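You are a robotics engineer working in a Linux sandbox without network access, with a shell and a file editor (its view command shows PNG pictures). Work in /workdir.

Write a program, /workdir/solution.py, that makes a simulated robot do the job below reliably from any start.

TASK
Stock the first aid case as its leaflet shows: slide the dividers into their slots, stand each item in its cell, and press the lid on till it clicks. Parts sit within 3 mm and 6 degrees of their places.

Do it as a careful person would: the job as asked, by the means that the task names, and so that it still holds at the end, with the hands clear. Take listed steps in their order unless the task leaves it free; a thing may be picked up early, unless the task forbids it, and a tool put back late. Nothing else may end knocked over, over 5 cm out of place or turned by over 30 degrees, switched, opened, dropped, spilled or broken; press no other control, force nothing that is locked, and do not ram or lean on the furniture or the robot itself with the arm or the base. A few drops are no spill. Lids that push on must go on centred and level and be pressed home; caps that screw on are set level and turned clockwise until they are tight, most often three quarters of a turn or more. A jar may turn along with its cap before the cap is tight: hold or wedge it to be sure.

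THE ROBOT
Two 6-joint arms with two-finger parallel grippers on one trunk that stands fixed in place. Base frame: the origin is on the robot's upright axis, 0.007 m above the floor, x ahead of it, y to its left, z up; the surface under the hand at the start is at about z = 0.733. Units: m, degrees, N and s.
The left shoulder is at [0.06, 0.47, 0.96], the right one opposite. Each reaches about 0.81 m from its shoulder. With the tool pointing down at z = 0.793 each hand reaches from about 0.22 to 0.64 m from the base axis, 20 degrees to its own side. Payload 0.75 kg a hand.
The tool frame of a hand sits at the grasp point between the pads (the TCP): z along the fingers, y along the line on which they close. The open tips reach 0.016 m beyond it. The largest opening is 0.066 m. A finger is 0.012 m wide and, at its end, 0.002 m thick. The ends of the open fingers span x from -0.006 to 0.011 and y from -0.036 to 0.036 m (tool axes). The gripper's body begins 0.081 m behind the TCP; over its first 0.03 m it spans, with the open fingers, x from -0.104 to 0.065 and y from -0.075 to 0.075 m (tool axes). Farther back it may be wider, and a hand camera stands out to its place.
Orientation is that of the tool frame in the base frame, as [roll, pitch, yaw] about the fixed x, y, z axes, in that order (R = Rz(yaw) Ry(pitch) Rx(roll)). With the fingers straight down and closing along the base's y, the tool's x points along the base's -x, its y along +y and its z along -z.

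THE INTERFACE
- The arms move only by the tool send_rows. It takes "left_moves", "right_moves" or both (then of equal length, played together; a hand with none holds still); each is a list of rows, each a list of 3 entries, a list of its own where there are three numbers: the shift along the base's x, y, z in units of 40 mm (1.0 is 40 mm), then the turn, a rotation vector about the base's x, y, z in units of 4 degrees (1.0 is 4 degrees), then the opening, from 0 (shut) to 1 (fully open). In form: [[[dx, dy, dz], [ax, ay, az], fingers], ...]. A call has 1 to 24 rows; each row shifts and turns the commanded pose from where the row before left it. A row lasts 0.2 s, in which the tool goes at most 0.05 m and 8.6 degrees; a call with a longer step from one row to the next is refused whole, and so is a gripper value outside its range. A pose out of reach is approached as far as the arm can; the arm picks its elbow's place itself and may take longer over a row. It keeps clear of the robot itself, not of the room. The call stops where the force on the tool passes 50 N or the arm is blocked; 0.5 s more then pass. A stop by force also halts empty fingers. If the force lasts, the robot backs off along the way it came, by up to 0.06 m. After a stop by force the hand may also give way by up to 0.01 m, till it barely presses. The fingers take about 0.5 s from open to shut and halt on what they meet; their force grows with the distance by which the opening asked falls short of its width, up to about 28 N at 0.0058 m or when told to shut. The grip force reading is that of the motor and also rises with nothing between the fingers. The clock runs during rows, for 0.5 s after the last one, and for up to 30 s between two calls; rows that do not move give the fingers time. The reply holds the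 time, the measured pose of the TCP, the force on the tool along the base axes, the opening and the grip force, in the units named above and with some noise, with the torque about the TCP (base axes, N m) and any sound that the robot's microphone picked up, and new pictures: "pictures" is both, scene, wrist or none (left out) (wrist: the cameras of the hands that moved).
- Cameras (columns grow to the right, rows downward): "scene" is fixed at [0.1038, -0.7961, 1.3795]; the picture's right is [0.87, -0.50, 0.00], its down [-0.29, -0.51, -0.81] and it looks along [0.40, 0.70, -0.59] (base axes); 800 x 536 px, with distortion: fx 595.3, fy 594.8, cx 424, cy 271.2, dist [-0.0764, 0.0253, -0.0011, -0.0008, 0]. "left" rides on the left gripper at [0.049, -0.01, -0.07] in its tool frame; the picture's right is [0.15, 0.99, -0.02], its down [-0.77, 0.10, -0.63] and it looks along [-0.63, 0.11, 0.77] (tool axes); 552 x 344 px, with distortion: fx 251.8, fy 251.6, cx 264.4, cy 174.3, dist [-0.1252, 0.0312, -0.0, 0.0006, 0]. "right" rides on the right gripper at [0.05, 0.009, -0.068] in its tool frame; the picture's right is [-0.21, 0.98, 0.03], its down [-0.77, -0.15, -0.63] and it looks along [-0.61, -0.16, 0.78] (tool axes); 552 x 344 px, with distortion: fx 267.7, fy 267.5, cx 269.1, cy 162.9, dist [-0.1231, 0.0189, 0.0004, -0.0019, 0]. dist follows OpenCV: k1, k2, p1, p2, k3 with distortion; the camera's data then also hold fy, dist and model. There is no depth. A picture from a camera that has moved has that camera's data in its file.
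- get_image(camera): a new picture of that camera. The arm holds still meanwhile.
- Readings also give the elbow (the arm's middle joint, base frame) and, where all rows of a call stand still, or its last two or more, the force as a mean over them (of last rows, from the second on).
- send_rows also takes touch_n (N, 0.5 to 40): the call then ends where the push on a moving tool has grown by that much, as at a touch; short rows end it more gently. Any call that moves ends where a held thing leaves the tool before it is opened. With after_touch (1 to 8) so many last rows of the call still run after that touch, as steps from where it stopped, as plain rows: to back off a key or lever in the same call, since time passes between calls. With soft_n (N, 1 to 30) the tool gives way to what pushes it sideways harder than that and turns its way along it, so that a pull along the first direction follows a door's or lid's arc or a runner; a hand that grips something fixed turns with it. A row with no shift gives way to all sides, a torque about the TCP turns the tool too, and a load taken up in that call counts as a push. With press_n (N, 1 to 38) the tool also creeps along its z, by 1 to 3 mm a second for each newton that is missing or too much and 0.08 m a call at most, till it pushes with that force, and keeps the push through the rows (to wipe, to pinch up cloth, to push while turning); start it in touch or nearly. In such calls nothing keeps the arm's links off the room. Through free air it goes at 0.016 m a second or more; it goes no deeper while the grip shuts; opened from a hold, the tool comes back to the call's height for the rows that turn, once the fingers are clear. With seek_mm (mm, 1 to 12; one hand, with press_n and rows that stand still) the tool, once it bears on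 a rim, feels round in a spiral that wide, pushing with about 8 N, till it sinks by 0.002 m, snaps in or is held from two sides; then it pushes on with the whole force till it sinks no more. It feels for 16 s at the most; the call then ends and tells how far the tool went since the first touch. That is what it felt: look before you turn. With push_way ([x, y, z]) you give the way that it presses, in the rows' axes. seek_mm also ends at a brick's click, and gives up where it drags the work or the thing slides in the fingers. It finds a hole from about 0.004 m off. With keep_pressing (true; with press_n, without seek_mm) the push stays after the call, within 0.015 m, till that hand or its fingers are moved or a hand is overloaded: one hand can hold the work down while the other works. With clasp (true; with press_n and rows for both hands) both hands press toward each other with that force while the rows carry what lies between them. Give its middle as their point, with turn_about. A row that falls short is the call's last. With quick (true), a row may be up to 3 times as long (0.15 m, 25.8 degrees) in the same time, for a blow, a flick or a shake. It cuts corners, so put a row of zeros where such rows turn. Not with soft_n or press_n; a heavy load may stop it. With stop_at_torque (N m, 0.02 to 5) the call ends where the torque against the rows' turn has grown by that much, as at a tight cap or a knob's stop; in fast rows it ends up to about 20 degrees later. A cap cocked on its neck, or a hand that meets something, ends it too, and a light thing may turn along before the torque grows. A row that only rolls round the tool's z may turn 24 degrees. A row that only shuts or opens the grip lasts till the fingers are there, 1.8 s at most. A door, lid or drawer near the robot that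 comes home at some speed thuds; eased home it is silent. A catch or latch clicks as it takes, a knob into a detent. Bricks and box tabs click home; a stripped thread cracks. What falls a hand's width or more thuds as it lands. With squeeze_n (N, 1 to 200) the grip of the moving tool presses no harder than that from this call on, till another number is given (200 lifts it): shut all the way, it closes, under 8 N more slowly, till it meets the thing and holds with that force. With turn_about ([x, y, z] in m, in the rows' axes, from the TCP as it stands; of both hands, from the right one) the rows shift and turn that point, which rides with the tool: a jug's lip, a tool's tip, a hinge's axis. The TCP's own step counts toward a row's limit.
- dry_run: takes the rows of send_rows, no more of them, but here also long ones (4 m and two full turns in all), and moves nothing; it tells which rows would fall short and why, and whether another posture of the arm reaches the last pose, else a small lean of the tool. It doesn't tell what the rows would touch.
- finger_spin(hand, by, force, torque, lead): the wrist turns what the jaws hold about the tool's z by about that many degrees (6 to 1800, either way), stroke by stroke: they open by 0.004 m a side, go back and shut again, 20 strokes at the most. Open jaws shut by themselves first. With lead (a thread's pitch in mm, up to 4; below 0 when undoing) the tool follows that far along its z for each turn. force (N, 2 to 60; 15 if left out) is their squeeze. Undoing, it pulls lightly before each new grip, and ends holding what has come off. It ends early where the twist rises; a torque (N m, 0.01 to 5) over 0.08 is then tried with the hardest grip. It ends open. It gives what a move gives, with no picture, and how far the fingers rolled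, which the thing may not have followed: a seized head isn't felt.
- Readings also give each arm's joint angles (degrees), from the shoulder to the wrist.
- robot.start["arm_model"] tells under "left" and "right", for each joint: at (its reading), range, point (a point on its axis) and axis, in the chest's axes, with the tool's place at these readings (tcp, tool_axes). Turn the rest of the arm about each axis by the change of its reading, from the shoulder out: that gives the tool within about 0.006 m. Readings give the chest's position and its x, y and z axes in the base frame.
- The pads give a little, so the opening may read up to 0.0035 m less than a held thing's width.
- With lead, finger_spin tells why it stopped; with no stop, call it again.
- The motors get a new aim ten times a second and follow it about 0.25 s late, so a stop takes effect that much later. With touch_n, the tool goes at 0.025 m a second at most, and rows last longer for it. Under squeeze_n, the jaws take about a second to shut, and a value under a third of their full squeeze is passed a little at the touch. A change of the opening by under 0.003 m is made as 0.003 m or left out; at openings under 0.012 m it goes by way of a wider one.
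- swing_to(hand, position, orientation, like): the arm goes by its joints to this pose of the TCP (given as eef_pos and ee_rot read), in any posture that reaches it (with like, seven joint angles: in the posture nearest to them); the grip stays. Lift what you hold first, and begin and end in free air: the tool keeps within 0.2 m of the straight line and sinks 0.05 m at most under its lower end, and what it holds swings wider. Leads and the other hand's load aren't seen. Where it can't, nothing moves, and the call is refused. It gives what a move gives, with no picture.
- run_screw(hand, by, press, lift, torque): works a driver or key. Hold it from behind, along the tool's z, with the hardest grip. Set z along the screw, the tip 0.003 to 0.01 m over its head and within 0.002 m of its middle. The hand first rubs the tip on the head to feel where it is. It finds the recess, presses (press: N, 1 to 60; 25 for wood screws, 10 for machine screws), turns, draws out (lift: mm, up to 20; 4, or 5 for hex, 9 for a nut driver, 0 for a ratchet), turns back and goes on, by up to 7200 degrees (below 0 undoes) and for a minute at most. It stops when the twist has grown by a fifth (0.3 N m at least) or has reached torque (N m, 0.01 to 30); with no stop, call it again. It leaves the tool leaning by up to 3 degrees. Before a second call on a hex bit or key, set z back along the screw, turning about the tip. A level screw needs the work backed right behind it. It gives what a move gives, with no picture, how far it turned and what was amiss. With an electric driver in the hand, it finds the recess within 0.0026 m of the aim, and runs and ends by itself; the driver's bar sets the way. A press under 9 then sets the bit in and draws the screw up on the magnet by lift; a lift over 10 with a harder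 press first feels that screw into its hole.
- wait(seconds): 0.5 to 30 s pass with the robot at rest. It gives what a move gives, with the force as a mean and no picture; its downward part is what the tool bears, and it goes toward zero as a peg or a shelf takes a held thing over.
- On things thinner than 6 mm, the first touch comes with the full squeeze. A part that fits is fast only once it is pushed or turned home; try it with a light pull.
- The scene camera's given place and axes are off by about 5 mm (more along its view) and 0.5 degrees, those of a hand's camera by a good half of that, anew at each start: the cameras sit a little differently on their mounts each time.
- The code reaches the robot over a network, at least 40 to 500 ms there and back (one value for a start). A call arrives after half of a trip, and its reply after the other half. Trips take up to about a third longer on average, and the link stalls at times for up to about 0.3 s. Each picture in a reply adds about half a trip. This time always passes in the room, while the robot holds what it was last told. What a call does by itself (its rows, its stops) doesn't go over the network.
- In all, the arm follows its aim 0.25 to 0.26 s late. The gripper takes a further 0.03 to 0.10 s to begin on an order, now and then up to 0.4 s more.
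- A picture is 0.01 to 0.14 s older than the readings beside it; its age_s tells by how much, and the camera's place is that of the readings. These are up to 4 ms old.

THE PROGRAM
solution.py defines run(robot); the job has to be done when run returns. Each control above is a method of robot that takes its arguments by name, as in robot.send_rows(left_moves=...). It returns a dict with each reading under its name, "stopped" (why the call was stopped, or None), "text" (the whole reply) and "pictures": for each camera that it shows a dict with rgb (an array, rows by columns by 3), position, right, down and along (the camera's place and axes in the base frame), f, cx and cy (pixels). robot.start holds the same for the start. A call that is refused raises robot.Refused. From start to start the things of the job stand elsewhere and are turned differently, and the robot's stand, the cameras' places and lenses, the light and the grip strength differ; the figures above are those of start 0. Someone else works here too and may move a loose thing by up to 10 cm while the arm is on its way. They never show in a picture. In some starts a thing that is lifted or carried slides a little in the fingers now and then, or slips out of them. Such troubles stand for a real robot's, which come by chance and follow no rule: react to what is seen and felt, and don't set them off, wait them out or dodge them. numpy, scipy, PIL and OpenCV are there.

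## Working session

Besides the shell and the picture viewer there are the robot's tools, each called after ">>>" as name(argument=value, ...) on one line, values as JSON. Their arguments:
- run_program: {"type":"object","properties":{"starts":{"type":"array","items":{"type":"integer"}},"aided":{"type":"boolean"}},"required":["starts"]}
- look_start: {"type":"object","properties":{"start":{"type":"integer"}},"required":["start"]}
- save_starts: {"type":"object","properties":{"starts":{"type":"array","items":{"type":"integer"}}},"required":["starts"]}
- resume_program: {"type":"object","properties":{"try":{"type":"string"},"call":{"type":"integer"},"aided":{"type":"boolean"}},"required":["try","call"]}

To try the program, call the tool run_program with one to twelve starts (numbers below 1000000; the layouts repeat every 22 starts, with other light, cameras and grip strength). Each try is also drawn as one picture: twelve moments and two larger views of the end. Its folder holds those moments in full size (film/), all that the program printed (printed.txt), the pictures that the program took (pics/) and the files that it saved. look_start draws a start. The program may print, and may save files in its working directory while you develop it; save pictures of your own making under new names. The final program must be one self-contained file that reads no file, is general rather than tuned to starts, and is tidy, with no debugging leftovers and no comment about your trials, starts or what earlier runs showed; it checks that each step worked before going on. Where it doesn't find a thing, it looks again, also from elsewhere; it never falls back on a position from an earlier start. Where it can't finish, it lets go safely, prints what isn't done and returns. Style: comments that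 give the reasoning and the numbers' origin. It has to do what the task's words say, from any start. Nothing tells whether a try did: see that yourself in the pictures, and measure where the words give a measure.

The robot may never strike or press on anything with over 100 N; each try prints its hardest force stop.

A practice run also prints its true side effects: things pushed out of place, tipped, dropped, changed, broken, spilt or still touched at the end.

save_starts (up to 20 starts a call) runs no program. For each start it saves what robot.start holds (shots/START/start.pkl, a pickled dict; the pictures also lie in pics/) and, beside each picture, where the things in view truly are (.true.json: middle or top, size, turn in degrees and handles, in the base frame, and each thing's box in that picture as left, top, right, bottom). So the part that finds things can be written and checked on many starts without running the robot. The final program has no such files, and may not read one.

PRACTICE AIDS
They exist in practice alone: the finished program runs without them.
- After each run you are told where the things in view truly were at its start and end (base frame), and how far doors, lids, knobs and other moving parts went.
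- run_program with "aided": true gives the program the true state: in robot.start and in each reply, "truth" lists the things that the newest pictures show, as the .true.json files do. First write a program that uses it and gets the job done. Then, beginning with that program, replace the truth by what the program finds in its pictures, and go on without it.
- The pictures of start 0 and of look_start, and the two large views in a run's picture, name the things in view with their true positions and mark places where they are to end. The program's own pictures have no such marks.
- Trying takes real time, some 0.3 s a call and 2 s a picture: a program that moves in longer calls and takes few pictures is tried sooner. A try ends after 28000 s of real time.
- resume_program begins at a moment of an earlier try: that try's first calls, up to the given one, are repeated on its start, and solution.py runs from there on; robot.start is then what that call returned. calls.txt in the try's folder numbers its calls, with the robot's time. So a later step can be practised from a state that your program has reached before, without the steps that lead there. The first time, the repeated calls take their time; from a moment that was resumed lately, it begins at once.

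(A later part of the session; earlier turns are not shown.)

>>> run_program(starts=[252,253,254,255,256,257,258,259,260,261,262,263])

```text
start 252: the program ran to its end; ended at 1484 s after 551 calls; force stops 0; side effects: none; picture: runs/074_start252/film.png
truly, at the start (base frame, m): first aid case middle [0.452, -0.003, 0.753], turned -101.0 degrees; case divider middle [0.285, -0.203, 0.76], turned 90.0 degrees; case divider middle [0.277, -0.279, 0.76], turned 84.0 degrees; case divider middle [0.274, -0.325, 0.76], turned 66.0 degrees; case divider middle [0.281, -0.389, 0.76], turned 99.0 degrees; case divider middle [0.354, -0.2, 0.76], turned 79.0 degrees; case divider middle [0.339, -0.268, 0.76], turned 91.0 degrees; case divider middle [0.342, -0.327, 0.76], turned 71.0 degrees; case divider middle [0.33, -0.414, 0.76], turned 84.0 degrees; eye wash bottle middle [0.408, 0.336, 0.772], turned 128.0 degrees; burn gel jar middle [0.317, 0.434, 0.766], turned 68.0 degrees; bandage strip box middle [0.397, 0.229, 0.771], turned 74.0 degrees; gauze pad box middle [0.491, 0.417, 0.767], turned -32.0 degrees; elastic bandage middle [0.331, 0.233, 0.765]; exam glove box middle [0.584, 0.322, 0.765], turned 78.0 degrees; iodine bottle middle [0.322, 0.358, 0.773], turned -131.0 degrees
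truly, at the end (base frame, m): first aid case middle [0.381, -0.011, 0.753], turned -36.0 degrees; case divider middle [0.402, 0.018, 0.762], turned 144.0 degrees; case divider middle [0.362, -0.039, 0.762], turned 144.0 degrees; case divider middle [0.422, -0.082, 0.762], turned 144.0 degrees; case divider middle [0.341, -0.025, 0.762], turned 144.0 degrees; case divider middle [0.361, 0.047, 0.762], turned 144.0 degrees; case divider middle [0.443, -0.011, 0.762], turned 144.0 degrees; case divider middle [0.483, -0.04, 0.762], turned 144.0 degrees; case divider middle [0.3, 0.005, 0.762], turned 144.0 degrees; eye wash bottle middle [0.28, 0.019, 0.774], turned 95.0 degrees; burn gel jar middle [0.321, -0.01, 0.768], turned 31.0 degrees; bandage strip box middle [0.352, -0.033, 0.773], turned 145.0 degrees; gauze pad box middle [0.392, -0.062, 0.769], turned 144.0 degrees; elastic bandage middle [0.442, -0.099, 0.766]; exam glove box middle [0.331, 0.07, 0.771], turned 145.0 degrees; iodine bottle middle [0.384, 0.032, 0.775], turned -121.0 degrees
Trying again, as the gauze pad box cannot be put in as it is held.
The case is stocked, its lid has clicked home, and the hands are clear.

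start 253: the program ran to its end; ended at 1304 s after 532 calls; force stops 0; side effects: none; picture: runs/074_start253/film.png
truly, at the start (base frame, m): first aid case middle [0.499, 0.023, 0.761], turned -94.0 degrees; case divider middle [0.305, -0.15, 0.768], turned 66.0 degrees; case divider middle [0.304, -0.202, 0.768], turned 86.0 degrees; case divider middle [0.268, -0.311, 0.768], turned 98.0 degrees; case divider middle [0.271, -0.351, 0.768], turned 81.0 degrees; case divider middle [0.353, -0.183, 0.768], turned 89.0 degrees; case divider middle [0.34, -0.251, 0.768], turned 97.0 degrees; case divider middle [0.349, -0.299, 0.768], turned 81.0 degrees; case divider middle [0.339, -0.345, 0.768], turned 89.0 degrees; eye wash bottle middle [0.492, 0.35, 0.781], turned -111.0 degrees; burn gel jar middle [0.421, 0.432, 0.775], turned -96.0 degrees; bandage strip box middle [0.543, 0.236, 0.78], turned 75.0 degrees; gauze pad box middle [0.554, 0.318, 0.776], turned 169.0 degrees; elastic bandage middle [0.393, 0.263, 0.774]; exam glove box middle [0.559, 0.394, 0.778], turned -88.0 degrees; iodine bottle middle [0.481, 0.411, 0.782], turned -114.0 degrees
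truly, at the end (base frame, m): first aid case middle [0.393, 0.044, 0.761], turned 52.0 degrees; case divider middle [0.335, 0.026, 0.77], turned -128.0 degrees; case divider middle [0.366, 0.065, 0.77], turned -128.0 degrees; case divider middle [0.421, 0.022, 0.77], turned -128.0 degrees; case divider middle [0.467, 0.081, 0.77], turned -128.0 degrees; case divider middle [0.397, 0.105, 0.77], turned -128.0 degrees; case divider middle [0.375, -0.037, 0.77], turned -128.0 degrees; case divider middle [0.428, 0.144, 0.77], turned -128.0 degrees; case divider middle [0.406, 0.002, 0.77], turned -128.0 degrees; eye wash bottle middle [0.36, -0.056, 0.782], turned -179.0 degrees; burn gel jar middle [0.39, -0.017, 0.776], turned -31.0 degrees; bandage strip box middle [0.414, 0.012, 0.781], turned 52.0 degrees; gauze pad box middle [0.444, 0.051, 0.777], turned 52.0 degrees; elastic bandage middle [0.482, 0.1, 0.775]; exam glove box middle [0.312, -0.004, 0.779], turned -128.0 degrees; iodine bottle middle [0.35, 0.045, 0.783], turned 178.0 degrees
Trying again, as the elastic bandage has shifted in its cell.
The case is stocked, its lid has clicked home, and the hands are clear.

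start 254: the program ran to its end; ended at 1330 s after 511 calls; force stops 0; side effects: none; picture: runs/074_start254/film.png
truly, at the start (base frame, m): first aid case middle [0.533, 0.135, 0.767], turned -82.0 degrees; case divider middle [0.4, -0.086, 0.775], turned 91.0 degrees; case divider middle [0.4, -0.137, 0.775], turned 93.0 degrees; case divider middle [0.395, -0.205, 0.775], turned 96.0 degrees; case divider middle [0.393, -0.263, 0.775], turned 99.0 degrees; case divider middle [0.454, -0.073, 0.775], turned 87.0 degrees; case divider middle [0.477, -0.157, 0.775], turned 92.0 degrees; case divider middle [0.474, -0.237, 0.775], turned 72.0 degrees; case divider middle [0.456, -0.297, 0.775], turned 83.0 degrees; eye wash bottle middle [0.434, 0.376, 0.787], turned -127.0 degrees; burn gel jar middle [0.465, 0.523, 0.781], turned 114.0 degrees; bandage strip box middle [0.543, 0.363, 0.786], turned -102.0 degrees; gauze pad box middle [0.529, 0.544, 0.782], turned 144.0 degrees; elastic bandage middle [0.368, 0.33, 0.781]; exam glove box middle [0.526, 0.43, 0.784], turned 102.0 degrees; iodine bottle middle [0.433, 0.478, 0.788], turned 38.0 degrees
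truly, at the end (base frame, m): first aid case middle [0.433, 0.046, 0.767], turned 2.0 degrees; case divider middle [0.382, 0.079, 0.777], turned -178.0 degrees; case divider middle [0.482, 0.083, 0.777], turned -178.0 degrees; case divider middle [0.409, 0.01, 0.777], turned -178.0 degrees; case divider middle [0.51, 0.014, 0.777], turned -178.0 degrees; case divider middle [0.432, 0.081, 0.777], turned -178.0 degrees; case divider middle [0.532, 0.085, 0.777], turned -178.0 degrees; case divider middle [0.36, 0.008, 0.777], turned -178.0 degrees; eye wash bottle middle [0.333, 0.007, 0.789], turned -138.0 degrees; burn gel jar middle [0.385, 0.009, 0.783], turned 53.0 degrees; bandage strip box middle [0.422, 0.011, 0.788], turned -178.0 degrees; gauze pad box middle [0.472, 0.012, 0.784], turned -178.0 degrees; elastic bandage middle [0.533, 0.014, 0.782]; exam glove box middle [0.343, 0.077, 0.786], turned -178.0 degrees; iodine bottle middle [0.407, 0.08, 0.79], turned -5.0 degrees; cotton ball jar middle [0.457, 0.082, 0.783], turned -8.0 degrees
The case is stocked, its lid has clicked home, and the hands are clear.

start 255: the program ran to its end; ended at 1199 s after 480 calls; force stops 0; side effects: none; picture: runs/074_start255/film.png
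truly, at the start (base frame, m): first aid case middle [0.492, 0.231, 0.758], turned -68.0 degrees; case divider middle [0.379, -0.034, 0.765], turned 112.0 degrees; case divider middle [0.363, -0.072, 0.765], turned 103.0 degrees; case divider middle [0.372, -0.132, 0.765], turned 95.0 degrees; case divider middle [0.407, -0.194, 0.765], turned 79.0 degrees; case divider middle [0.425, -0.004, 0.765], turned 88.0 degrees; case divider middle [0.449, -0.093, 0.765], turned 101.0 degrees; case divider middle [0.464, -0.154, 0.765], turned 111.0 degrees; case divider middle [0.453, -0.229, 0.765], turned -90.0 degrees; eye wash bottle middle [0.279, 0.474, 0.777], turned -136.0 degrees; burn gel jar middle [0.262, 0.57, 0.771], turned -137.0 degrees; bandage strip box middle [0.403, 0.398, 0.776], turned 103.0 degrees; gauze pad box middle [0.437, 0.487, 0.772], turned 8.0 degrees; elastic bandage middle [0.371, 0.471, 0.771]; exam glove box middle [0.424, 0.604, 0.774], turned 94.0 degrees; iodine bottle middle [0.33, 0.578, 0.778], turned 101.0 degrees
truly, at the end (base frame, m): first aid case middle [0.381, 0.111, 0.758], turned 10.0 degrees; case divider middle [0.375, 0.144, 0.767], turned 10.0 degrees; case divider middle [0.424, 0.154, 0.767], turned -169.0 degrees; case divider middle [0.473, 0.163, 0.767], turned -169.0 degrees; case divider middle [0.362, 0.072, 0.767], turned -170.0 degrees; case divider middle [0.325, 0.137, 0.767], turned 10.0 degrees; case divider middle [0.313, 0.063, 0.767], turned -170.0 degrees; case divider middle [0.387, 0.075, 0.767], turned -170.0 degrees; case divider middle [0.461, 0.09, 0.767], turned 10.0 degrees; eye wash bottle middle [0.289, 0.058, 0.779], turned -140.0 degrees; burn gel jar middle [0.338, 0.067, 0.773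], turned -170.0 degrees; bandage strip box middle [0.375, 0.073, 0.778], turned -170.0 degrees; gauze pad box middle [0.424, 0.083, 0.774], turned 10.0 degrees; elastic bandage middle [0.485, 0.093, 0.772]; exam glove box middle [0.289, 0.13, 0.776], turned 9.0 degrees; iodine bottle middle [0.35, 0.141, 0.78], turned 142.0 degrees
The case is stocked, its lid has clicked home, and the hands are clear.

start 256: the program ran to its end; ended at 1452 s after 483 calls; force stops 0; side effects: none; picture: runs/074_start256/film.png
truly, at the start (base frame, m): first aid case middle [0.557, 0.079, 0.761], turned -120.0 degrees; case divider middle [0.329, -0.103, 0.768], turned 67.0 degrees; case divider middle [0.306, -0.174, 0.768], turned 76.0 degrees; case divider middle [0.291, -0.227, 0.768], turned 81.0 degrees; case divider middle [0.269, -0.307, 0.768], turned 70.0 degrees; case divider middle [0.38, -0.142, 0.768], turned 63.0 degrees; case divider middle [0.37, -0.163, 0.768], turned 55.0 degrees; case divider middle [0.372, -0.228, 0.768], turned 80.0 degrees; case divider middle [0.346, -0.325, 0.768], turned 73.0 degrees; eye wash bottle middle [0.539, 0.432, 0.78], turned 51.0 degrees; burn gel jar middle [0.525, 0.358, 0.774], turned 124.0 degrees; bandage strip box middle [0.521, 0.304, 0.779], turned -92.0 degrees; gauze pad box middle [0.607, 0.371, 0.775], turned 169.0 degrees; elastic bandage middle [0.445, 0.315, 0.773]; exam glove box middle [0.626, 0.457, 0.777], turned -135.0 degrees; iodine bottle middle [0.458, 0.47, 0.781], turned -27.0 degrees
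truly, at the end (base frame, m): first aid case middle [0.5, 0.056, 0.761], turned -42.0 degrees; case divider middle [0.487, 0.116, 0.77], turned -42.0 degrees; case divider middle [0.598, 0.014, 0.77], turned 138.0 degrees; case divider middle [0.421, 0.081, 0.77], turned 138.0 degrees; case divider middle [0.458, 0.047, 0.77], turned 138.0 degrees; case divider middle [0.365, -0.142, 0.753], turned 62.0 degrees; case divider middle [0.487, 0.026, 0.763], turned 52.0 degrees; case divider middle [0.524, 0.082, 0.77], turned 138.0 degrees; case divider middle [0.561, 0.049, 0.77], turned 138.0 degrees; eye wash bottle middle [0.539, 0.432, 0.78], turned 51.0 degrees; burn gel jar middle [0.525, 0.358, 0.774], turned 124.0 degrees; bandage strip box middle [0.521, 0.304, 0.779], turned -92.0 degrees; gauze pad box middle [0.607, 0.371, 0.775], turned 169.0 degrees; elastic bandage middle [0.445, 0.315, 0.773]; exam glove box middle [0.626, 0.457, 0.777], turned -135.0 degrees; iodine bottle middle [0.458, 0.47, 0.781], turned -27.0 degrees
Trying again, as the divider does not go into its slot.
Trying again, as the divider does not go into its slot.
Trying again, as the divider does not go into its slot.
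Trying again, as the divider is not where it was.
Trying again, as the divider cannot be put in as it is held.
Trying again, as no grip takes the divider to its place.
Trying again, as no grip takes the divider to its place.
Trying again, as the divider is not where it was.
Trying again, as no grip takes the divider to its place.
Not done, as the divider would not go into its place. Still to be put in place: divider, divider, elastic bandage, exam glove box, iodine bottle, cotton ball jar, cold spray can, alcohol wipe box, eye wash bottle, burn gel jar, bandage strip box, gauze pad box, lid.

start 257: the program ran to its end; ended at 1380 s after 508 calls; force stops 0; side effects: none; picture: runs/074_start257/film.png
truly, at the start (base frame, m): first aid case middle [0.506, 0.132, 0.765], turned -84.0 degrees; case divider middle [0.377, -0.146, 0.773], turned 110.0 degrees; case divider middle [0.386, -0.188, 0.773], turned -56.0 degrees; case divider middle [0.407, -0.26, 0.773], turned 111.0 degrees; case divider middle [0.441, -0.312, 0.773], turned 122.0 degrees; case divider middle [0.436, -0.142, 0.773], turned 111.0 degrees; case divider middle [0.465, -0.206, 0.773], turned 112.0 degrees; case divider middle [0.475, -0.23, 0.773], turned 105.0 degrees; case divider middle [0.501, -0.327, 0.773], turned 93.0 degrees; eye wash bottle middle [0.24, 0.392, 0.785], turned -23.0 degrees; burn gel jar middle [0.32, 0.499, 0.779], turned 2.0 degrees; bandage strip box middle [0.43, 0.314, 0.784], turned 98.0 degrees; gauze pad box middle [0.397, 0.522, 0.78], turned 78.0 degrees; elastic bandage middle [0.265, 0.291, 0.778]; exam glove box middle [0.417, 0.426, 0.782], turned -68.0 degrees; iodine bottle middle [0.327, 0.356, 0.786], turned 68.0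 degrees
truly, at the end (base frame, m): first aid case middle [0.401, 0.045, 0.765], turned 17.0 degrees; case divider middle [0.343, 0.064, 0.775], turned -163.0 degrees; case divider middle [0.388, 0.004, 0.775], turned 17.0 degrees; case divider middle [0.412, 0.012, 0.775], turned -163.0 degrees; case divider middle [0.484, 0.033, 0.775], turned -163.0 degrees; case divider middle [0.392, 0.078, 0.775], turned -163.0 degrees; case divider middle [0.34, -0.01, 0.775], turned -163.0 degrees; case divider middle [0.488, 0.107, 0.775], turned -163.0 degrees; case divider middle [0.44, 0.093, 0.775], turned -163.0 degrees; eye wash bottle middle [0.316, -0.017, 0.787], turned 174.0 degrees; burn gel jar middle [0.363, -0.003, 0.781], turned -13.0 degrees; bandage strip box middle [0.399, 0.008, 0.786], turned -164.0 degrees; gauze pad box middle [0.448, 0.021, 0.782], turned -164.0 degrees; elastic bandage middle [0.507, 0.04, 0.779]; exam glove box middle [0.306, 0.053, 0.784], turned 16.0 degrees; iodine bottle middle [0.367, 0.072, 0.788], turned 127.0 degrees
The case is stocked, its lid has clicked home, and the hands are clear.

start 258: the program ran to its end; ended at 1213 s after 468 calls; force stops 0; side effects: none; picture: runs/074_start258/film.png
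truly, at the start (base frame, m): first aid case middle [0.459, 0.116, 0.752], turned -80.0 degrees; case divider middle [0.368, -0.126, 0.759], turned 91.0 degrees; case divider middle [0.388, -0.233, 0.759], turned 109.0 degrees; case divider middle [0.399, -0.276, 0.759], turned 102.0 degrees; case divider middle [0.399, -0.323, 0.759], turned 108.0 degrees; case divider middle [0.437, -0.111, 0.759], turned 101.0 degrees; case divider middle [0.457, -0.219, 0.759], turned 91.0 degrees; case divider middle [0.459, -0.287, 0.759], turned 98.0 degrees; case divider middle [0.47, -0.339, 0.759], turned 101.0 degrees; eye wash bottle middle [0.361, 0.332, 0.771], turned 136.0 degrees; burn gel jar middle [0.256, 0.437, 0.765], turned -120.0 degrees; bandage strip box middle [0.445, 0.333, 0.77], turned -18.0 degrees; gauze pad box middle [0.406, 0.466, 0.766], turned 99.0 degrees; elastic bandage middle [0.345, 0.422, 0.764]; exam glove box middle [0.423, 0.393, 0.768], turned -168.0 degrees; iodine bottle middle [0.298, 0.363, 0.772], turned 55.0 degrees
truly, at the end (base frame, m): first aid case middle [0.344, 0.053, 0.752], turned -67.0 degrees; case divider middle [0.356, 0.112, 0.761], turned 113.0 degrees; case divider middle [0.302, 0.062, 0.761], turned 113.0 degrees; case divider middle [0.415, -0.024, 0.761], turned 113.0 degrees; case divider middle [0.312, 0.039, 0.761], turned 113.0 degrees; case divider middle [0.376, 0.067, 0.761], turned 113.0 degrees; case divider middle [0.396, 0.021, 0.761], turned 113.0 degrees; case divider middle [0.341, -0.029, 0.761], turned 113.0 degrees; case divider middle [0.281, 0.108, 0.761], turned 113.0 degrees; eye wash bottle middle [0.272, 0.131, 0.773], turned 114.0 degrees; burn gel jar middle [0.292, 0.084,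 0.767], turned 173.0 degrees; bandage strip box middle [0.305, 0.052, 0.772], turned -67.0 degrees; gauze pad box middle [0.326, 0.005, 0.768], turned 114.0 degrees; elastic bandage middle [0.351, -0.052, 0.766]; exam glove box middle [0.341, 0.148, 0.77], turned 113.0 degrees; iodine bottle middle [0.366, 0.089, 0.774], turned 32.0 degrees
The case is stocked, its lid has clicked home, and the hands are clear.

start 259: the program ran to its end; ended at 1374 s after 495 calls; force stops 0; side effects: none; picture: runs/074_start259/film.png
truly, at the start (base frame, m): first aid case middle [0.539, -0.001, 0.753], turned -96.0 degrees; case divider middle [0.404, -0.168, 0.761], turned 74.0 degrees; case divider middle [0.349, -0.241, 0.761], turned 74.0 degrees; case divider middle [0.342, -0.272, 0.761], turned 56.0 degrees; case divider middle [0.304, -0.369, 0.761], turned 63.0 degrees; case divider middle [0.451, -0.202, 0.761], turned 66.0 degrees; case divider middle [0.413, -0.273, 0.761], turned 71.0 degrees; case divider middle [0.399, -0.319, 0.761], turned 66.0 degrees; case divider middle [0.37, -0.367, 0.761], turned 67.0 degrees; eye wash bottle middle [0.434, 0.297, 0.773], turned -100.0 degrees; burn gel jar middle [0.534, 0.242, 0.767], turned 105.0 degrees; bandage strip box middle [0.589, 0.212, 0.772], turned 94.0 degrees; gauze pad box middle [0.595, 0.278, 0.768], turned -28.0 degrees; elastic bandage middle [0.516, 0.318, 0.767]; exam glove box middle [0.598, 0.367, 0.77], turned -135.0 degrees; iodine bottle middle [0.442, 0.388, 0.774], turned 49.0 degrees
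truly, at the end (base frame, m): first aid case middle [0.382, 0.031, 0.753], turned 72.0 degrees; case divider middle [0.334, -0.006, 0.763], turned -108.0 degrees; case divider middle [0.416, 0.02, 0.763], turned -108.0 degrees; case divider middle [0.44, 0.092, 0.763], turned -108.0 degrees; case divider middle [0.381, 0.137, 0.763], turned 72.0 degrees; case divider middle [0.35, 0.042, 0.763], turned -108.0 degrees; case divider middle [0.366, 0.09, 0.763], turned -108.0 degrees; case divider middle [0.408, -0.003, 0.763], turned -108.0 degrees; case divider middle [0.392, -0.051, 0.763], turned -108.0 degrees; eye wash bottle middle [0.383, -0.075, 0.775], turned 150.0 degrees; burn gel jar middle [0.401, -0.029, 0.769], turned 10.0 degrees; bandage strip box middle [0.412, 0.008, 0.774], turned 72.0 degrees; gauze pad box middle [0.428, 0.055, 0.77], turned -108.0 degrees; elastic bandage middle [0.447, 0.115, 0.768]; exam glove box middle [0.322, -0.04, 0.772], turned 71.0 degrees; iodine bottle middle [0.34, 0.018, 0.776], turned -25.0 degrees
The case is stocked, its lid has clicked home, and the hands are clear.

start 260: the program ran to its end; ended at 1283 s after 477 calls; force stops 0; side effects: none; picture: runs/074_start260/film.png
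truly, at the start (base frame, m): first aid case middle [0.498, 0.106, 0.767], turned -62.0 degrees; case divider middle [0.379, -0.151, 0.775], turned 102.0 degrees; case divider middle [0.403, -0.209, 0.775], turned 129.0 degrees; case divider middle [0.427, -0.291, 0.775], turned 111.0 degrees; case divider middle [0.444, -0.333, 0.775], turned 117.0 degrees; case divider middle [0.452, -0.155, 0.775], turned 119.0 degrees; case divider middle [0.459, -0.232, 0.775], turned 103.0 degrees; case divider middle [0.463, -0.258, 0.775], turned 98.0 degrees; case divider middle [0.524, -0.339, 0.775], turned 111.0 degrees; eye wash bottle middle [0.292, 0.314, 0.787], turned -23.0 degrees; burn gel jar middle [0.342, 0.498, 0.781], turned -1.0 degrees; bandage strip box middle [0.462, 0.318, 0.786], turned 46.0 degrees; gauze pad box middle [0.416, 0.51, 0.782], turned -106.0 degrees; elastic bandage middle [0.296, 0.469, 0.78]; exam glove box middle [0.441, 0.404, 0.784], turned 110.0 degrees; iodine bottle middle [0.347, 0.422, 0.788], turned -82.0 degrees
truly, at the end (base frame, m): first aid case middle [0.373, 0.045, 0.767], turned -69.0 degrees; case divider middle [0.388, 0.104, 0.777], turned 111.0 degrees; case divider middle [0.441, -0.036, 0.777], turned 111.0 degrees; case divider middle [0.331, 0.055, 0.777], turned 111.0 degrees; case divider middle [0.314, 0.102, 0.777], turned -69.0 degrees; case divider middle [0.423, 0.011, 0.777], turned 111.0 degrees; case divider middle [0.339, 0.032, 0.777], turned 111.0 degrees; case divider middle [0.366, -0.038, 0.777], turned 111.0 degrees; case divider middle [0.406, 0.057, 0.777], turned 111.0 degrees; eye wash bottle middle [0.304, 0.126, 0.789], turned -113.0 degrees; burn gel jar middle [0.323, 0.078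, 0.783], turned -57.0 degrees; bandage strip box middle [0.335, 0.044, 0.788], turned -70.0 degrees; gauze pad box middle [0.352, -0.004, 0.784], turned 111.0 degrees; elastic bandage middle [0.375, -0.061, 0.782]; exam glove box middle [0.374, 0.138, 0.786], turned 111.0 degrees; iodine bottle middle [0.397, 0.08, 0.79], turned -77.0 degrees
Trying again, as the eye wash bottle is not where it was.
The case is stocked, its lid has clicked home, and the hands are clear.

start 261: the program ran to its end; ended at 1182 s after 485 calls; force stops 0; side effects: none; picture: runs/074_start261/film.png
truly, at the start (base frame, m): first aid case middle [0.494, 0.007, 0.752], turned -103.0 degrees; case divider middle [0.327, -0.185, 0.76], turned 82.0 degrees; case divider middle [0.304, -0.275, 0.76], turned 80.0 degrees; case divider middle [0.281, -0.335, 0.76], turned -93.0 degrees; case divider middle [0.28, -0.402, 0.76], turned 89.0 degrees; case divider middle [0.381, -0.224, 0.76], turned 92.0 degrees; case divider middle [0.379, -0.262, 0.76], turned 70.0 degrees; case divider middle [0.358, -0.319, 0.76], turned 103.0 degrees; case divider middle [0.368, -0.377, 0.76], turned 64.0 degrees; eye wash bottle middle [0.516, 0.419, 0.772], turned -37.0 degrees; burn gel jar middle [0.488, 0.332, 0.766], turned -74.0 degrees; bandage strip box middle [0.558, 0.193, 0.771], turned 82.0 degrees; gauze pad box middle [0.577, 0.266, 0.767], turned 62.0 degrees; elastic bandage middle [0.446, 0.415, 0.765]; exam glove box middle [0.599, 0.414, 0.769], turned -21.0 degrees; iodine bottle middle [0.508, 0.268, 0.773], turned -35.0 degrees
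truly, at the end (base frame, m): first aid case middle [0.357, 0.036, 0.752], turned 78.0 degrees; case divider middle [0.312, -0.005, 0.762], turned -102.0 degrees; case divider middle [0.334, 0.093, 0.762], turned -102.0 degrees; case divider middle [0.345, 0.141, 0.762], turned -102.0 degrees; case divider middle [0.385, 0.004, 0.762], turned -102.0 degrees; case divider middle [0.392, 0.029, 0.762], turned -102.0 degrees; case divider middle [0.407, 0.101, 0.762], turned -103.0 degrees; case divider middle [0.374, -0.044, 0.762], turned -102.0 degrees; case divider middle [0.323, 0.044, 0.762], turned -102.0 degrees; eye wash bottle middle [0.369, -0.069, 0.774], turned -78.0 degrees; burn gel jar middle [0.381, -0.02, 0.768], turned -145.0 degrees; bandage strip box middle [0.39, 0.016, 0.773], turned 77.0 degrees; gauze pad box middle [0.4, 0.065, 0.769], turned -102.0 degrees; elastic bandage middle [0.413, 0.125, 0.767]; exam glove box middle [0.304, -0.042, 0.771], turned -102.0 degrees; iodine bottle middle [0.317, 0.019, 0.775], turned -92.0 degrees
The case is stocked, its lid has clicked home, and the hands are clear.

start 262: the program ran to its end; ended at 1339 s after 502 calls; force stops 0; side effects: none; picture: runs/074_start262/film.png
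truly, at the start (base frame, m): first aid case middle [0.505, 0.036, 0.761], turned -103.0 degrees; case divider middle [0.34, -0.186, 0.769], turned 89.0 degrees; case divider middle [0.33, -0.206, 0.769], turned 91.0 degrees; case divider middle [0.313, -0.309, 0.769], turned 71.0 degrees; case divider middle [0.312, -0.327, 0.769], turned 74.0 degrees; case divider middle [0.408, -0.18, 0.769], turned 83.0 degrees; case divider middle [0.404, -0.247, 0.769], turned 83.0 degrees; case divider middle [0.409, -0.284, 0.769], turned 93.0 degrees; case divider middle [0.374, -0.381, 0.769], turned 66.0 degrees; eye wash bottle middle [0.451, 0.457, 0.781], turned -174.0 degrees; burn gel jar middle [0.367, 0.352, 0.775], turned -12.0 degrees; bandage strip box middle [0.509, 0.266, 0.78], turned 91.0 degrees; gauze pad box middle [0.51, 0.347, 0.776], turned 42.0 degrees; elastic bandage middle [0.422, 0.31, 0.774]; exam glove box middle [0.519, 0.446, 0.778], turned -93.0 degrees; iodine bottle middle [0.427, 0.371, 0.782], turned -175.0 degrees
truly, at the end (base frame, m): first aid case middle [0.396, 0.059, 0.761], turned 53.0 degrees; case divider middle [0.378, -0.022, 0.771], turned -127.0 degrees; case divider middle [0.409, 0.018, 0.771], turned -127.0 degrees; case divider middle [0.424, 0.037, 0.771], turned 53.0 degrees; case divider middle [0.469, 0.098, 0.771], turned -127.0 degrees; case divider middle [0.338, 0.04, 0.771], turned -127.0 degrees; case divider middle [0.368, 0.08, 0.771], turned -127.0 degrees; case divider middle [0.428, 0.16, 0.771], turned -127.0 degrees; case divider middle [0.398, 0.12, 0.771], turned -127.0 degrees; eye wash bottle middle [0.365, -0.044, 0.783], turned 80.0 degrees; burn gel jar middle [0.395, -0.003, 0.777],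 turned 41.0 degrees; bandage strip box middle [0.417, 0.027, 0.782], turned 53.0 degrees; gauze pad box middle [0.446, 0.068, 0.778], turned -127.0 degrees; elastic bandage middle [0.483, 0.12, 0.776]; exam glove box middle [0.316, 0.01, 0.78], turned 53.0 degrees; iodine bottle middle [0.353, 0.059, 0.784], turned 86.0 degrees
Trying again, as the burn gel jar is not where it was.
The case is stocked, its lid has clicked home, and the hands are clear.

start 263: the program ran to its end; ended at 1145 s after 477 calls; force stops 0; side effects: none; picture: runs/074_start263/film.png
truly, at the start (base frame, m): first aid case middle [0.478, 0.18, 0.764], turned -90.0 degrees; case divider middle [0.358, -0.052, 0.772], turned 97.0 degrees; case divider middle [0.381, -0.098, 0.772], turned -71.0 degrees; case divider middle [0.362, -0.164, 0.772], turned 83.0 degrees; case divider middle [0.383, -0.242, 0.772], turned -81.0 degrees; case divider middle [0.425, -0.043, 0.772], turned 99.0 degrees; case divider middle [0.434, -0.106, 0.772], turned 97.0 degrees; case divider middle [0.444, -0.18, 0.772], turned 107.0 degrees; case divider middle [0.453, -0.245, 0.772], turned 108.0 degrees; eye wash bottle middle [0.28, 0.399, 0.784], turned -25.0 degrees; burn gel jar middle [0.263, 0.456, 0.778], turned 57.0 degrees; bandage strip box middle [0.366, 0.36, 0.783], turned -82.0 degrees; gauze pad box middle [0.431, 0.562, 0.779], turned -135.0 degrees; elastic bandage middle [0.263, 0.519, 0.777]; exam glove box middle [0.447, 0.496, 0.781], turned -152.0 degrees; iodine bottle middle [0.371, 0.505, 0.785], turned -86.0 degrees
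truly, at the end (base frame, m): first aid case middle [0.383, 0.097, 0.764], turned 12.0 degrees; case divider middle [0.327, 0.12, 0.774], turned -168.0 degrees; case divider middle [0.474, 0.152, 0.774], turned 12.0 degrees; case divider middle [0.425, 0.141, 0.774], turned -168.0 degrees; case divider middle [0.39, 0.063, 0.774], turned 12.0 degrees; case divider middle [0.376, 0.131, 0.774], turned -168.0 degrees; case divider middle [0.317, 0.047, 0.774], turned -168.0 degrees; case divider middle [0.366, 0.058, 0.774], turned -168.0 degrees; case divider middle [0.463, 0.079, 0.774], turned -168.0 degrees; eye wash bottle middle [0.292, 0.041, 0.786], turned 31.0 degrees; burn gel jar middle [0.341, 0.051, 0.78], turned 53.0 degrees; bandage strip box middle [0.377, 0.059, 0.785], turned 12.0 degrees; gauze pad box middle [0.428, 0.07, 0.781], turned -168.0 degrees; elastic bandage middle [0.488, 0.085, 0.779]; exam glove box middle [0.29, 0.113, 0.783], turned -168.0 degrees; iodine bottle middle [0.352, 0.126, 0.787], turned 1.0 degrees
The case is stocked, its lid has clicked home, and the hands are clear.
```

```bash
cd /workdir && cat endcheck.py && cat > e074.txt <<'EOF'
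252: 381 -11 753 -36; 402 18 362 -39 422 -82 341 -25 361 47 443 -11 483 -40 300 5; 280 19 774 321 -10 768 352 -33 773 392 -62 769 442 -99 766 331 70 771 384 32 775
253: 393 44 761 52; 335 26 366 65 421 22 467 81 397 105 375 -37 428 144 406 2; 360 -56 782 390 -17 776 414 12 781 444 51 777 482 100 775 312 -4 779 350 45 783
254: 433 46 767 2; 382 79 482 83 409 10 510 14 432 81 532 85 360 8; 333 7 789 385 9 783 422 11 788 472 12 784 533 14 782 343 77 786 407 80 790
255: 381 111 758 10; 375 144 424 154 473 163 362 72 325 137 313 63 387 75 461 90; 289 58 779 338 67 773 375 73 778 424 83 774 485 93 772 289 130 776 350 141 780
257: 401 45 765 17; 343 64 388 4 412 12 484 33 392 78 340 -10 488 107 440 93; 316 -17 787 363 -3 781 399 8 786 448 21 782 507 40 779 306 53 784 367 72 788
258: 344 53 752 -67; 356 112 302 62 415 -24 312 39 376 67 396 21 341 -29 281 108; 272 131 773 292 84 767 305 52 772 326 5 768 351 -52 766 341 148 770 366 89 774
259: 382 31 753 72; 334 -6 416 20 440 92 381 137 350 42 366 90 408 -3 392 -51; 383 -75 775 401 -29 769 412 8 774 428 55 770 447 115 768 322 -40 772 340 18 776
260: 373 45 767 -69; 388 104 441 -36 331 55 314 102 423 11 339 32 366 -38 406 57; 304 126 789 323 78 783 335 44 788 352 -4 784 375 -61 782 374 138 786 397 80 790
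261: 357 36 752 78; 312 -5 334 93 345 141 385 4 392 29 407 101 374 -44 323 44; 369 -69 774 381 -20 768 390 16 773 400 65 769 413 125 767 304 -42 771 317 19 775
262: 396 59 761 53; 378 -22 409 18 424 37 469 98 338 40 368 80 428 160 398 120; 365 -44 783 395 -3 777 417 27 782 446 68 778 483 120 776 316 10 780 353 59 784
263: 383 97 764 12; 327 120 474 152 425 141 390 63 376 131 317 47 366 58 463 79; 292 41 786 341 51 780 377 59 785 428 70 781 488 85 779 290 113 783 352 126 787
EOF
head -2 e068.txt; python3 endcheck.py e074.txt; ls runs/074_start256 runs/074_start256/pics | head -30; wc -l runs/074_start256/calls.txt; cat lg.sh
```

```text
"""endcheck.py FILE: lines 'start: case x y z yaw; dividers x y ...; items x y z (eye, burn, strips, gauze, bandage, gloves, iodine)' in mm"""
import sys,numpy as np
D=np.array([(x,35.1) for x in (-50,0,50,100)]+[(x,-35.1) for x in (-75,-25,0,75)])@[1,1j]
I=np.array([(-100,-35.1),(-50,-35.1),(-12.5,-35.1),(37.5,-35.1),(100,-35.1),(-87.5,35.1),(-25,35.1)])@[1,1j]; Z=np.array([21.8,15.8,20.8,16.8,14.8,18.8,22.8]); N='eye burn strip gauze band glove iod'.split()
for l in open(sys.argv[1]):
    s,r=l.split(':'); c,d,i=[np.array(p.split(),float) for p in r.split(';')]
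    d=d.reshape(-1,2)@[1,1j]; i=i.reshape(-1,3); o=c[0]+1j*c[1]; t=np.exp(1j*np.radians(c[3]))
    k=np.abs(((d-o)/t)[:,None]-D).argmin(1); P=np.r_[d,o,o,o]; Q=np.r_[D[k],0,0,0]
    t=((P-P.mean())*np.conj(Q-Q.mean())).sum(); t/=abs(t); o=P.mean()-t*Q.mean()
    e=(i[:,:2]@[1,1j]-o)/t-I; z=i[:,2]-c[2]-Z; n=np.hypot(abs(e),z)
    print(s,'slots',len(set(k)),'div %.1f'%abs((d-o)/t-D[k]).max(),'worst %.1f'%n.max(),' '.join('%s(%.1f,%.1f,%.1f)'%(N[j],e[j].real,e[j].imag,z[j]) for j in range(7) if n[j]>1.6))
230: 354 27 753 -73; 388 37 321 16 343 -55 314 40 373 84 402 -11 417 -58 299 88; 292 112 774 306 63 768 317 28 773 331 -19 769 351 -79 766 362 120 771 380 61 775
231: 355 38 761 79; 320 45 330 94 340 144 375 -42 311 -4 385 7 403 105 389 32; 371 -68 782 381 -19 776 388 20 781 397 69 777 409 130 775 304 -42 779 315 20 783
252 slots 8 div 0.9 worst 2.7 strip(1.5,-0.2,-0.8) band(0.6,-1.8,-1.8) iod(2.4,1.1,-0.8)
253 slots 8 div 0.6 worst 1.3 
254 slots 7 div 0.6 worst 1.8 eye(-1.7,0.0,0.2) band(-1.6,-0.8,0.2)
255 slots 8 div 1.3 worst 1.3 
257 slots 8 div 0.7 worst 1.9 glove(-1.8,-0.0,0.2)
258 slots 8 div 1.0 worst 2.3 strip(-1.9,-0.9,-0.8)
259 slots 8 div 0.9 worst 1.8 burn(-1.3,-1.3,0.2)
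260 slots 8 div 1.0 worst 1.8 gauze(0.7,-1.6,0.2)
261 slots 8 div 1.0 worst 1.6 strip(0.2,-1.6,0.2)
262 slots 8 div 0.8 worst 2.7 eye(-0.7,-2.3,0.2) band(1.2,2.4,0.2)
263 slots 8 div 1.1 worst 1.6 band(0.2,1.6,0.2)
runs/074_start256:
calls.txt
film
film.png
pics
printed.txt
solution.py

runs/074_start256/pics:
000_left.json
000_left.png
000_right.json
000_right.png
000_scene.json
000_scene.png
004_left.json
004_left.png
005_left.json
005_left.png
007_left.json
007_left.png
008_left.json
008_left.png
010_left.json
010_left.png
011_left.json
011_left.png
014_right.json
014_right.png
016_right.json
483 runs/074_start256/calls.txt
#!/bin/sh
# lg.sh FOLDER from to
awk -v a=$2 -v b=$3 '$1>=a && $1<=b' /workdir/runs/$1/log.txt | grep -v "TEXT stops so far" | tr -s ' ' | cut -c1-${4:-130}
```

View /workdir/runs/074_start256/film.png

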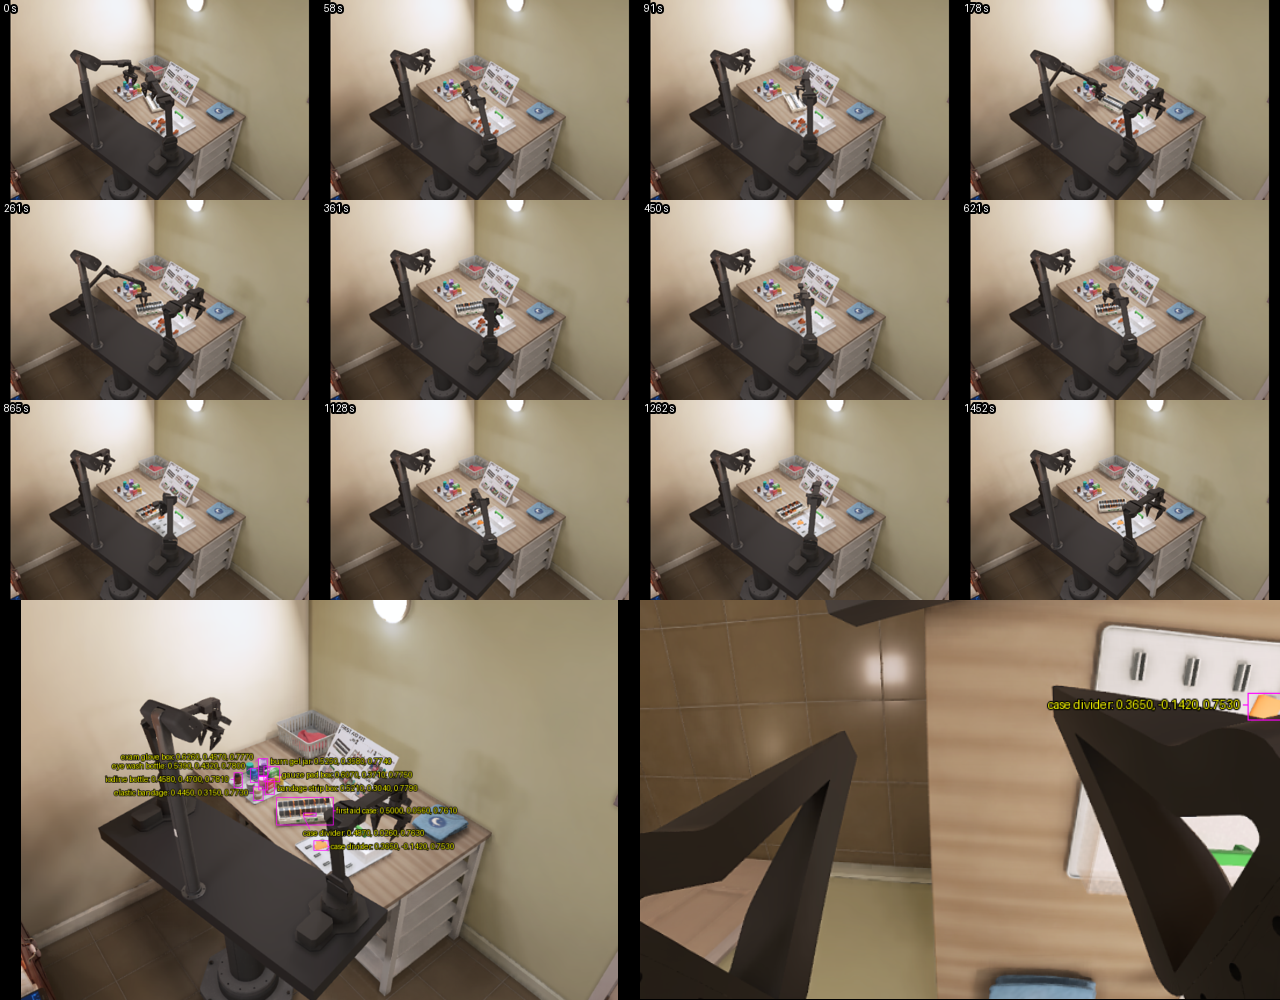

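```bash
cd /workdir && head -5 runs/074_start256/calls.txt | cut -c1-300; ls runs/074_start256/pics/*.png | wc -l; ls runs/074_start256/pics/*.png | sed 's#.*/##' | tr '\n' ' '; cat tail_dev.py
```

```text
1 3.3 s send_rows
2 7.0 s send_rows
3 11.1 s send_rows
4 23.2 s send_rows
5 26.9 s send_rows
175
000_left.png 000_right.png 000_scene.png 004_left.png 005_left.png 007_left.png 008_left.png 010_left.png 011_left.png 014_right.png 016_right.png 017_right.png 019_right.png 021_right.png 022_right.png 024_right.png 025_right.png 027_right.png 028_right.png 030_right.png 031_right.png 033_right.png 036_left.png 037_left.png 039_left.png 040_left.png 041_left.png 047_left.png 049_left.png 050_left.png 051_left.png 053_left.png 054_left.png 055_left.png 056_left.png 058_left.png 059_left.png 060_left.png 061_left.png 066_left.png 067_left.png 070_left.png 086_left.png 087_left.png 095_left.png 096_left.png 100_right.png 102_right.png 112_right.png 113_right.png 122_right.png 124_right.png 125_right.png 127_right.png 146_right.png 147_right.png 155_right.png 156_right.png 157_right.png 159_right.png 170_right.png 171_right.png 177_right.png 178_right.png 183_right.png 184_right.png 192_right.png 193_right.png 194_right.png 197_right.png 208_right.png 209_right.png 217_right.png 218_right.png 219_right.png 221_right.png 234_right.png 235_right.png 243_right.png 244_right.png 246_right.png 248_right.png 258_right.png 259_right.png 266_right.png 267_right.png 269_right.png 270_right.png 271_right.png 272_right.png 273_right.png 275_right.png 276_right.png 279_right.png 281_right.png 294_right.png 295_right.png 300_right.png 301_right.png 305_right.png 306_right.png 310_right.png 311_right.png 315_right.png 316_right.png 328_left.png 333_left.png 334_left.png 335_left.png 337_left.png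 341_left.png 344_right.png 346_right.png 358_right.png 359_right.png 364_right.png 365_right.png 369_right.png 370_right.png 374_right.png 375_right.png 380_right.png 381_right.png 390_right.png 392_right.png 404_right.png 405_right.png 410_right.png 411_right.png 417_right.png 418_right.png 419_right.png 420_right.png 427_right.png 428_right.png 429_right.png 430_right.png 435_right.png 436_right.png 449_right.png 452_right.png 453_right.png 454_right.png 455_right.png 458_right.png 473_right.png 474_right.png 479_right.png 480_right.png 484_right.png 486_right.png 491_right.png 499_right.png 500_right.png 501_right.png 502_right.png 504_right.png 505_right.png 506_right.png 507_right.png 508_right.png 512_left.png 517_left.png 518_left.png 519_left.png 520_left.png 521_left.png 525_left.png 528_right.png 529_right.png 530_right.png 531_right.png 532_right.png 534_right.png 535_right.png 

# ---- development only ----
import os, pickle, time, traceback
np.set_printoptions(precision=1, suppress=True, linewidth=220)
class Dev:
    calls = 0; shots = 0; log = None; truth = {}; t = 0; pics = 0; fits = []
def note(*a):
    Dev.log = Dev.log or open('log.txt', 'w')
    print('%3d' % Dev.calls, *a, file=Dev.log, flush=True)
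def brief(F):
    return '(%.1f %.1f %.1f y%.1f t%.1f)' % (*F[:3, 3] / MM, yaw_of(F) / DEG, tilt_of(F) / DEG)
def mmdeg(step):
    return step / spread(MM, DEG)
def overlay(view, things, others=()):
    im = cv2.resize(view.raw[..., ::-1].copy(), None, fx=1.5, fy=1.5, interpolation=cv2.INTER_CUBIC)
    for t in things:
        o = Outline(view, t, [x for x in [*things, *others] if x is not t])
        for u in (o.pixels if o.count else []): cv2.circle(im, tuple(np.round((u + .5) * 1.5 - .5).astype(int).tolist()), 1, (0, 255, 0) if t.colour in ('orange', 'red', 'pink') else (0, 0, 255), -1)
    return im
def show(tag, fit, save=True):
    note('   fit', tag, brief(fit.thing.frame), 's%.2f c%.2f n%d' % (fit.support, fit.colouring, fit.count))
    for v in fit.views:
        if not hasattr(v, 'png'): v.png = cv2.imencode('.png', v.raw)[1]
    Dev.fits.append(dict(call=Dev.calls, tag=tag, name=fit.thing.name, frame=fit.thing.frame, guess=fit.guess, support=fit.support, others=[(t.name, t.frame) for t in fit.others], truth=Dev.truth,
        views=[dict(png=v.png, side=v.arm.side, white=v.arm.white, mount=v.arm.mount, tool=v.tool, gap=v.gap, focal=v.focal, centre=v.centre, distortion=v.distortion) for v in fit.views]))
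    if save:
        for v in fit.views[-2:]:
            Dev.shots += 1; cv2.imwrite('d%03d_%03d_%s.jpg' % (Dev.calls, Dev.shots, tag.split()[0]), overlay(v, [fit.thing], fit.others))
def show_all(views, things):
    for v in views:
        Dev.shots += 1; cv2.imwrite('d%03d_%03d_all.jpg' % (Dev.calls, Dev.shots), overlay(v, things))
class Saver(pickle.Pickler):
    def persistent_id(self, o):
        if isinstance(o, Tap): return 'robot'
        if isinstance(o, type) and globals().get(o.__name__) is o: return o.__name__
        return SHARED.get(id(o))
SHARED = {id(getattr(p, k) if k else p): (i, k) for i, p in enumerate([CASE, DIVIDER, LID, *ITEMS, ITEMS[6].squeezed]) for k in ('', 'solids', 'grips', 'widths', 'drawbacks')}
SAME = lambda part: part
def checkpoint(job):
    Dev.job = job
    note('CHECKPOINT', len(job.empty_seats), 'cpu %.0f' % time.process_time())
    Saver(open('state%d.pkl' % Dev.calls, 'wb')).dump(job)
    if len(job.empty_seats) <= STOP_AT: raise Stuck('stop')
FORCE = int(open('/workdir/force.txt').read())
STOP_AT = int(open('/workdir/stop_at.txt').read())
def restore(job, robot):
    if robot.start['t'] < .5: return job
    import glob
    for folder, call, *code in (l.split() for l in open('/workdir/resume.txt')):
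        class Loader(pickle.Unpickler):
            def persistent_load(self, k):
                if k == 'robot': return robot
                if isinstance(k, str): return globals()[k]
                p = [CASE, DIVIDER, LID, *ITEMS, ITEMS[6].squeezed][k[0]]
                return getattr(p, k[1]) if k[1] else p
        old = Loader(open(f'/workdir/runs/{folder}/state{call}.pkl', 'rb')).load()
        if all(np.linalg.norm(a.reading[:3, 3] - b.reading[:3, 3]) < .004 for a, b in zip(old.arms, job.arms)):
            Dev.calls = int(call); note('restored', folder, call); exec(' '.join(code), globals(), dict(job=old)); return old
    raise RuntimeError('no state')
def truth_report():
    T = Dev.truth; c = [t for t in T if t['name'] == 'first aid case']
    if not c: return
    F = upright(*c[0]['centre'][:2], c[0]['foot_top_z'][0], c[0]['yaw'] * DEG); s = ''
    for t in T:
        p = carry(inverse(F), t['centre']) / MM
        if t is not c[0] and abs(p[0]) < 135 and abs(p[1]) < 75: s += ' %s%s/%s' % (t['name'][:3], p.round().astype(int), t.get('tilt'))
    note('   truth', brief(F), s)
def compare(thing, seen):
    T = Dev.truth; c = [t for t in T if t['name'] == 'first aid case']
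    mine = carry(inverse(seen), thing.middle) / MM; rel = inverse(seen) @ thing.frame
    if not c: return
    F = upright(*c[0]['centre'][:2], c[0]['foot_top_z'][0], c[0]['yaw'] * DEG)
    if abs(wrap(yaw_of(F) - yaw_of(seen))) > 2: F = F @ upright(0, 0, 0, np.pi)
    t = min((t for t in T if t is not c[0]), key=lambda t: np.linalg.norm(carry(inverse(F), t['centre']) / MM - mine), default=None)
    if t: note('   truth', t['name'], carry(inverse(F), t['centre']) / MM, 'tilt', t.get('tilt'), 'yaw %.0f' % wrap(t.get('yaw', 0) - yaw_of(F) / DEG, 180), 'mine', mine, 'tilt %.1f yaw %.1f' % (tilt_of(rel) / DEG, wrap(yaw_of(rel) / DEG, 180)))
class Tap:
    def __init__(self, robot):
        self.robot, self.start, self.Refused, self.replies = robot, robot.start, robot.Refused, []
    def __getattr__(self, name):
        def call(**k):
            r = getattr(self.robot, name)(**k); Dev.calls += 1
            c = dict(r); c['pictures'] = {n: {**p, 'rgb': cv2.imencode('.png', np.asarray(p['rgb']))[1]} for n, p in (r.get('pictures') or {}).items()}
            self.replies.append((name, k, c))
            if r.get('stopped'): note('STOPPED', r['stopped'])
            extra = [l for l in r.get('text', '').split('\n') if not l.startswith(('t:', 'left', 'right', 'chest', 'truth', 'stops so far', 'stopped in'))]
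            if extra: note('TEXT', ' / '.join(extra)[:300])
            if 'truth' in r and r['truth']: Dev.truth = r['truth']
            return r
        return call
def final_errors(tap):
    """true offsets from the seats at the end; the case's yaw is refined by the dividers"""
    seats = Dev.job.seats; T = tap.get_image(camera='scene').get('truth')
    if not T or not seats: return
    job = Dev.job
    if not job.empty_seats:
        for x, sight in ((0.16, (15, 0, 0)), (0.2, (25, 30, 0))):
            if len({t['name'] for t in T if 'divider' not in t['name']} & {i.name for i in ITEMS}) == 10: break
            job.look(job.right, carry(job.case.frame, [x, 0.05, 0.06]), 0.18, sight)
            T = T + [t for t in Dev.truth if t['name'] not in {u['name'] for u in T}]
        note('LISTED', [t['name'] for t in T[16:]])
    c = [t for t in T if t['name'] == 'first aid case'][0]
    def errors(F):
        out = []
        for t in T:
            same = [s for s in seats if s.name in t['name'] and t is not c]
            if same: out.append((t['name'], min(((carry(inverse(F), t['centre']) - s.middle) / MM for s in same), key=np.linalg.norm), t))
        return out
    F = min((upright(*c['centre'][:2], c['foot_top_z'][0], (c['yaw'] + d + h) * DEG) for d in np.linspace(-.5, .5, 11) for h in (0, 180)), key=lambda F: sum(min(e @ e, 9) * (1 if 'divider' in n else .1) for n, e, _ in errors(F)))
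    note('FINAL', ' '.join('%s%s' % (n[:3], (e[:2].round(1).tolist() if abs(e[2]) < 1.5 else e.round(1).tolist())) + ('y%.0f' % y if 'box' in n and abs(y := wrap(t.get('yaw', 0) - c['yaw'], 180)) > 2 else '') + ('t%s' % t['tilt'] if t.get('tilt') else '') for n, e, t in errors(F) if np.linalg.norm(e) > 1.8 or (t.get('tilt') or 0) > 3 or 'box' in n and abs(wrap(t.get('yaw', 0) - c['yaw'], 180)) > 2).replace(', ', ','))
plain_run = run
def run(robot):
    tap = Tap(robot)
    try:
        plain_run(tap)
        if type(robot).__name__ != 'Replay': final_errors(tap)
    except Exception:
        note(traceback.format_exc()); print(traceback.format_exc()[-600:])
    if type(robot).__name__ != 'Replay':
        pickle.dump((robot.start, tap.replies), open('replies.pkl', 'wb')); pickle.dump(Dev.fits, open('fits.pkl', 'wb'))
    print('calls', Dev.calls, 'cpu %.0f' % time.process_time())
```

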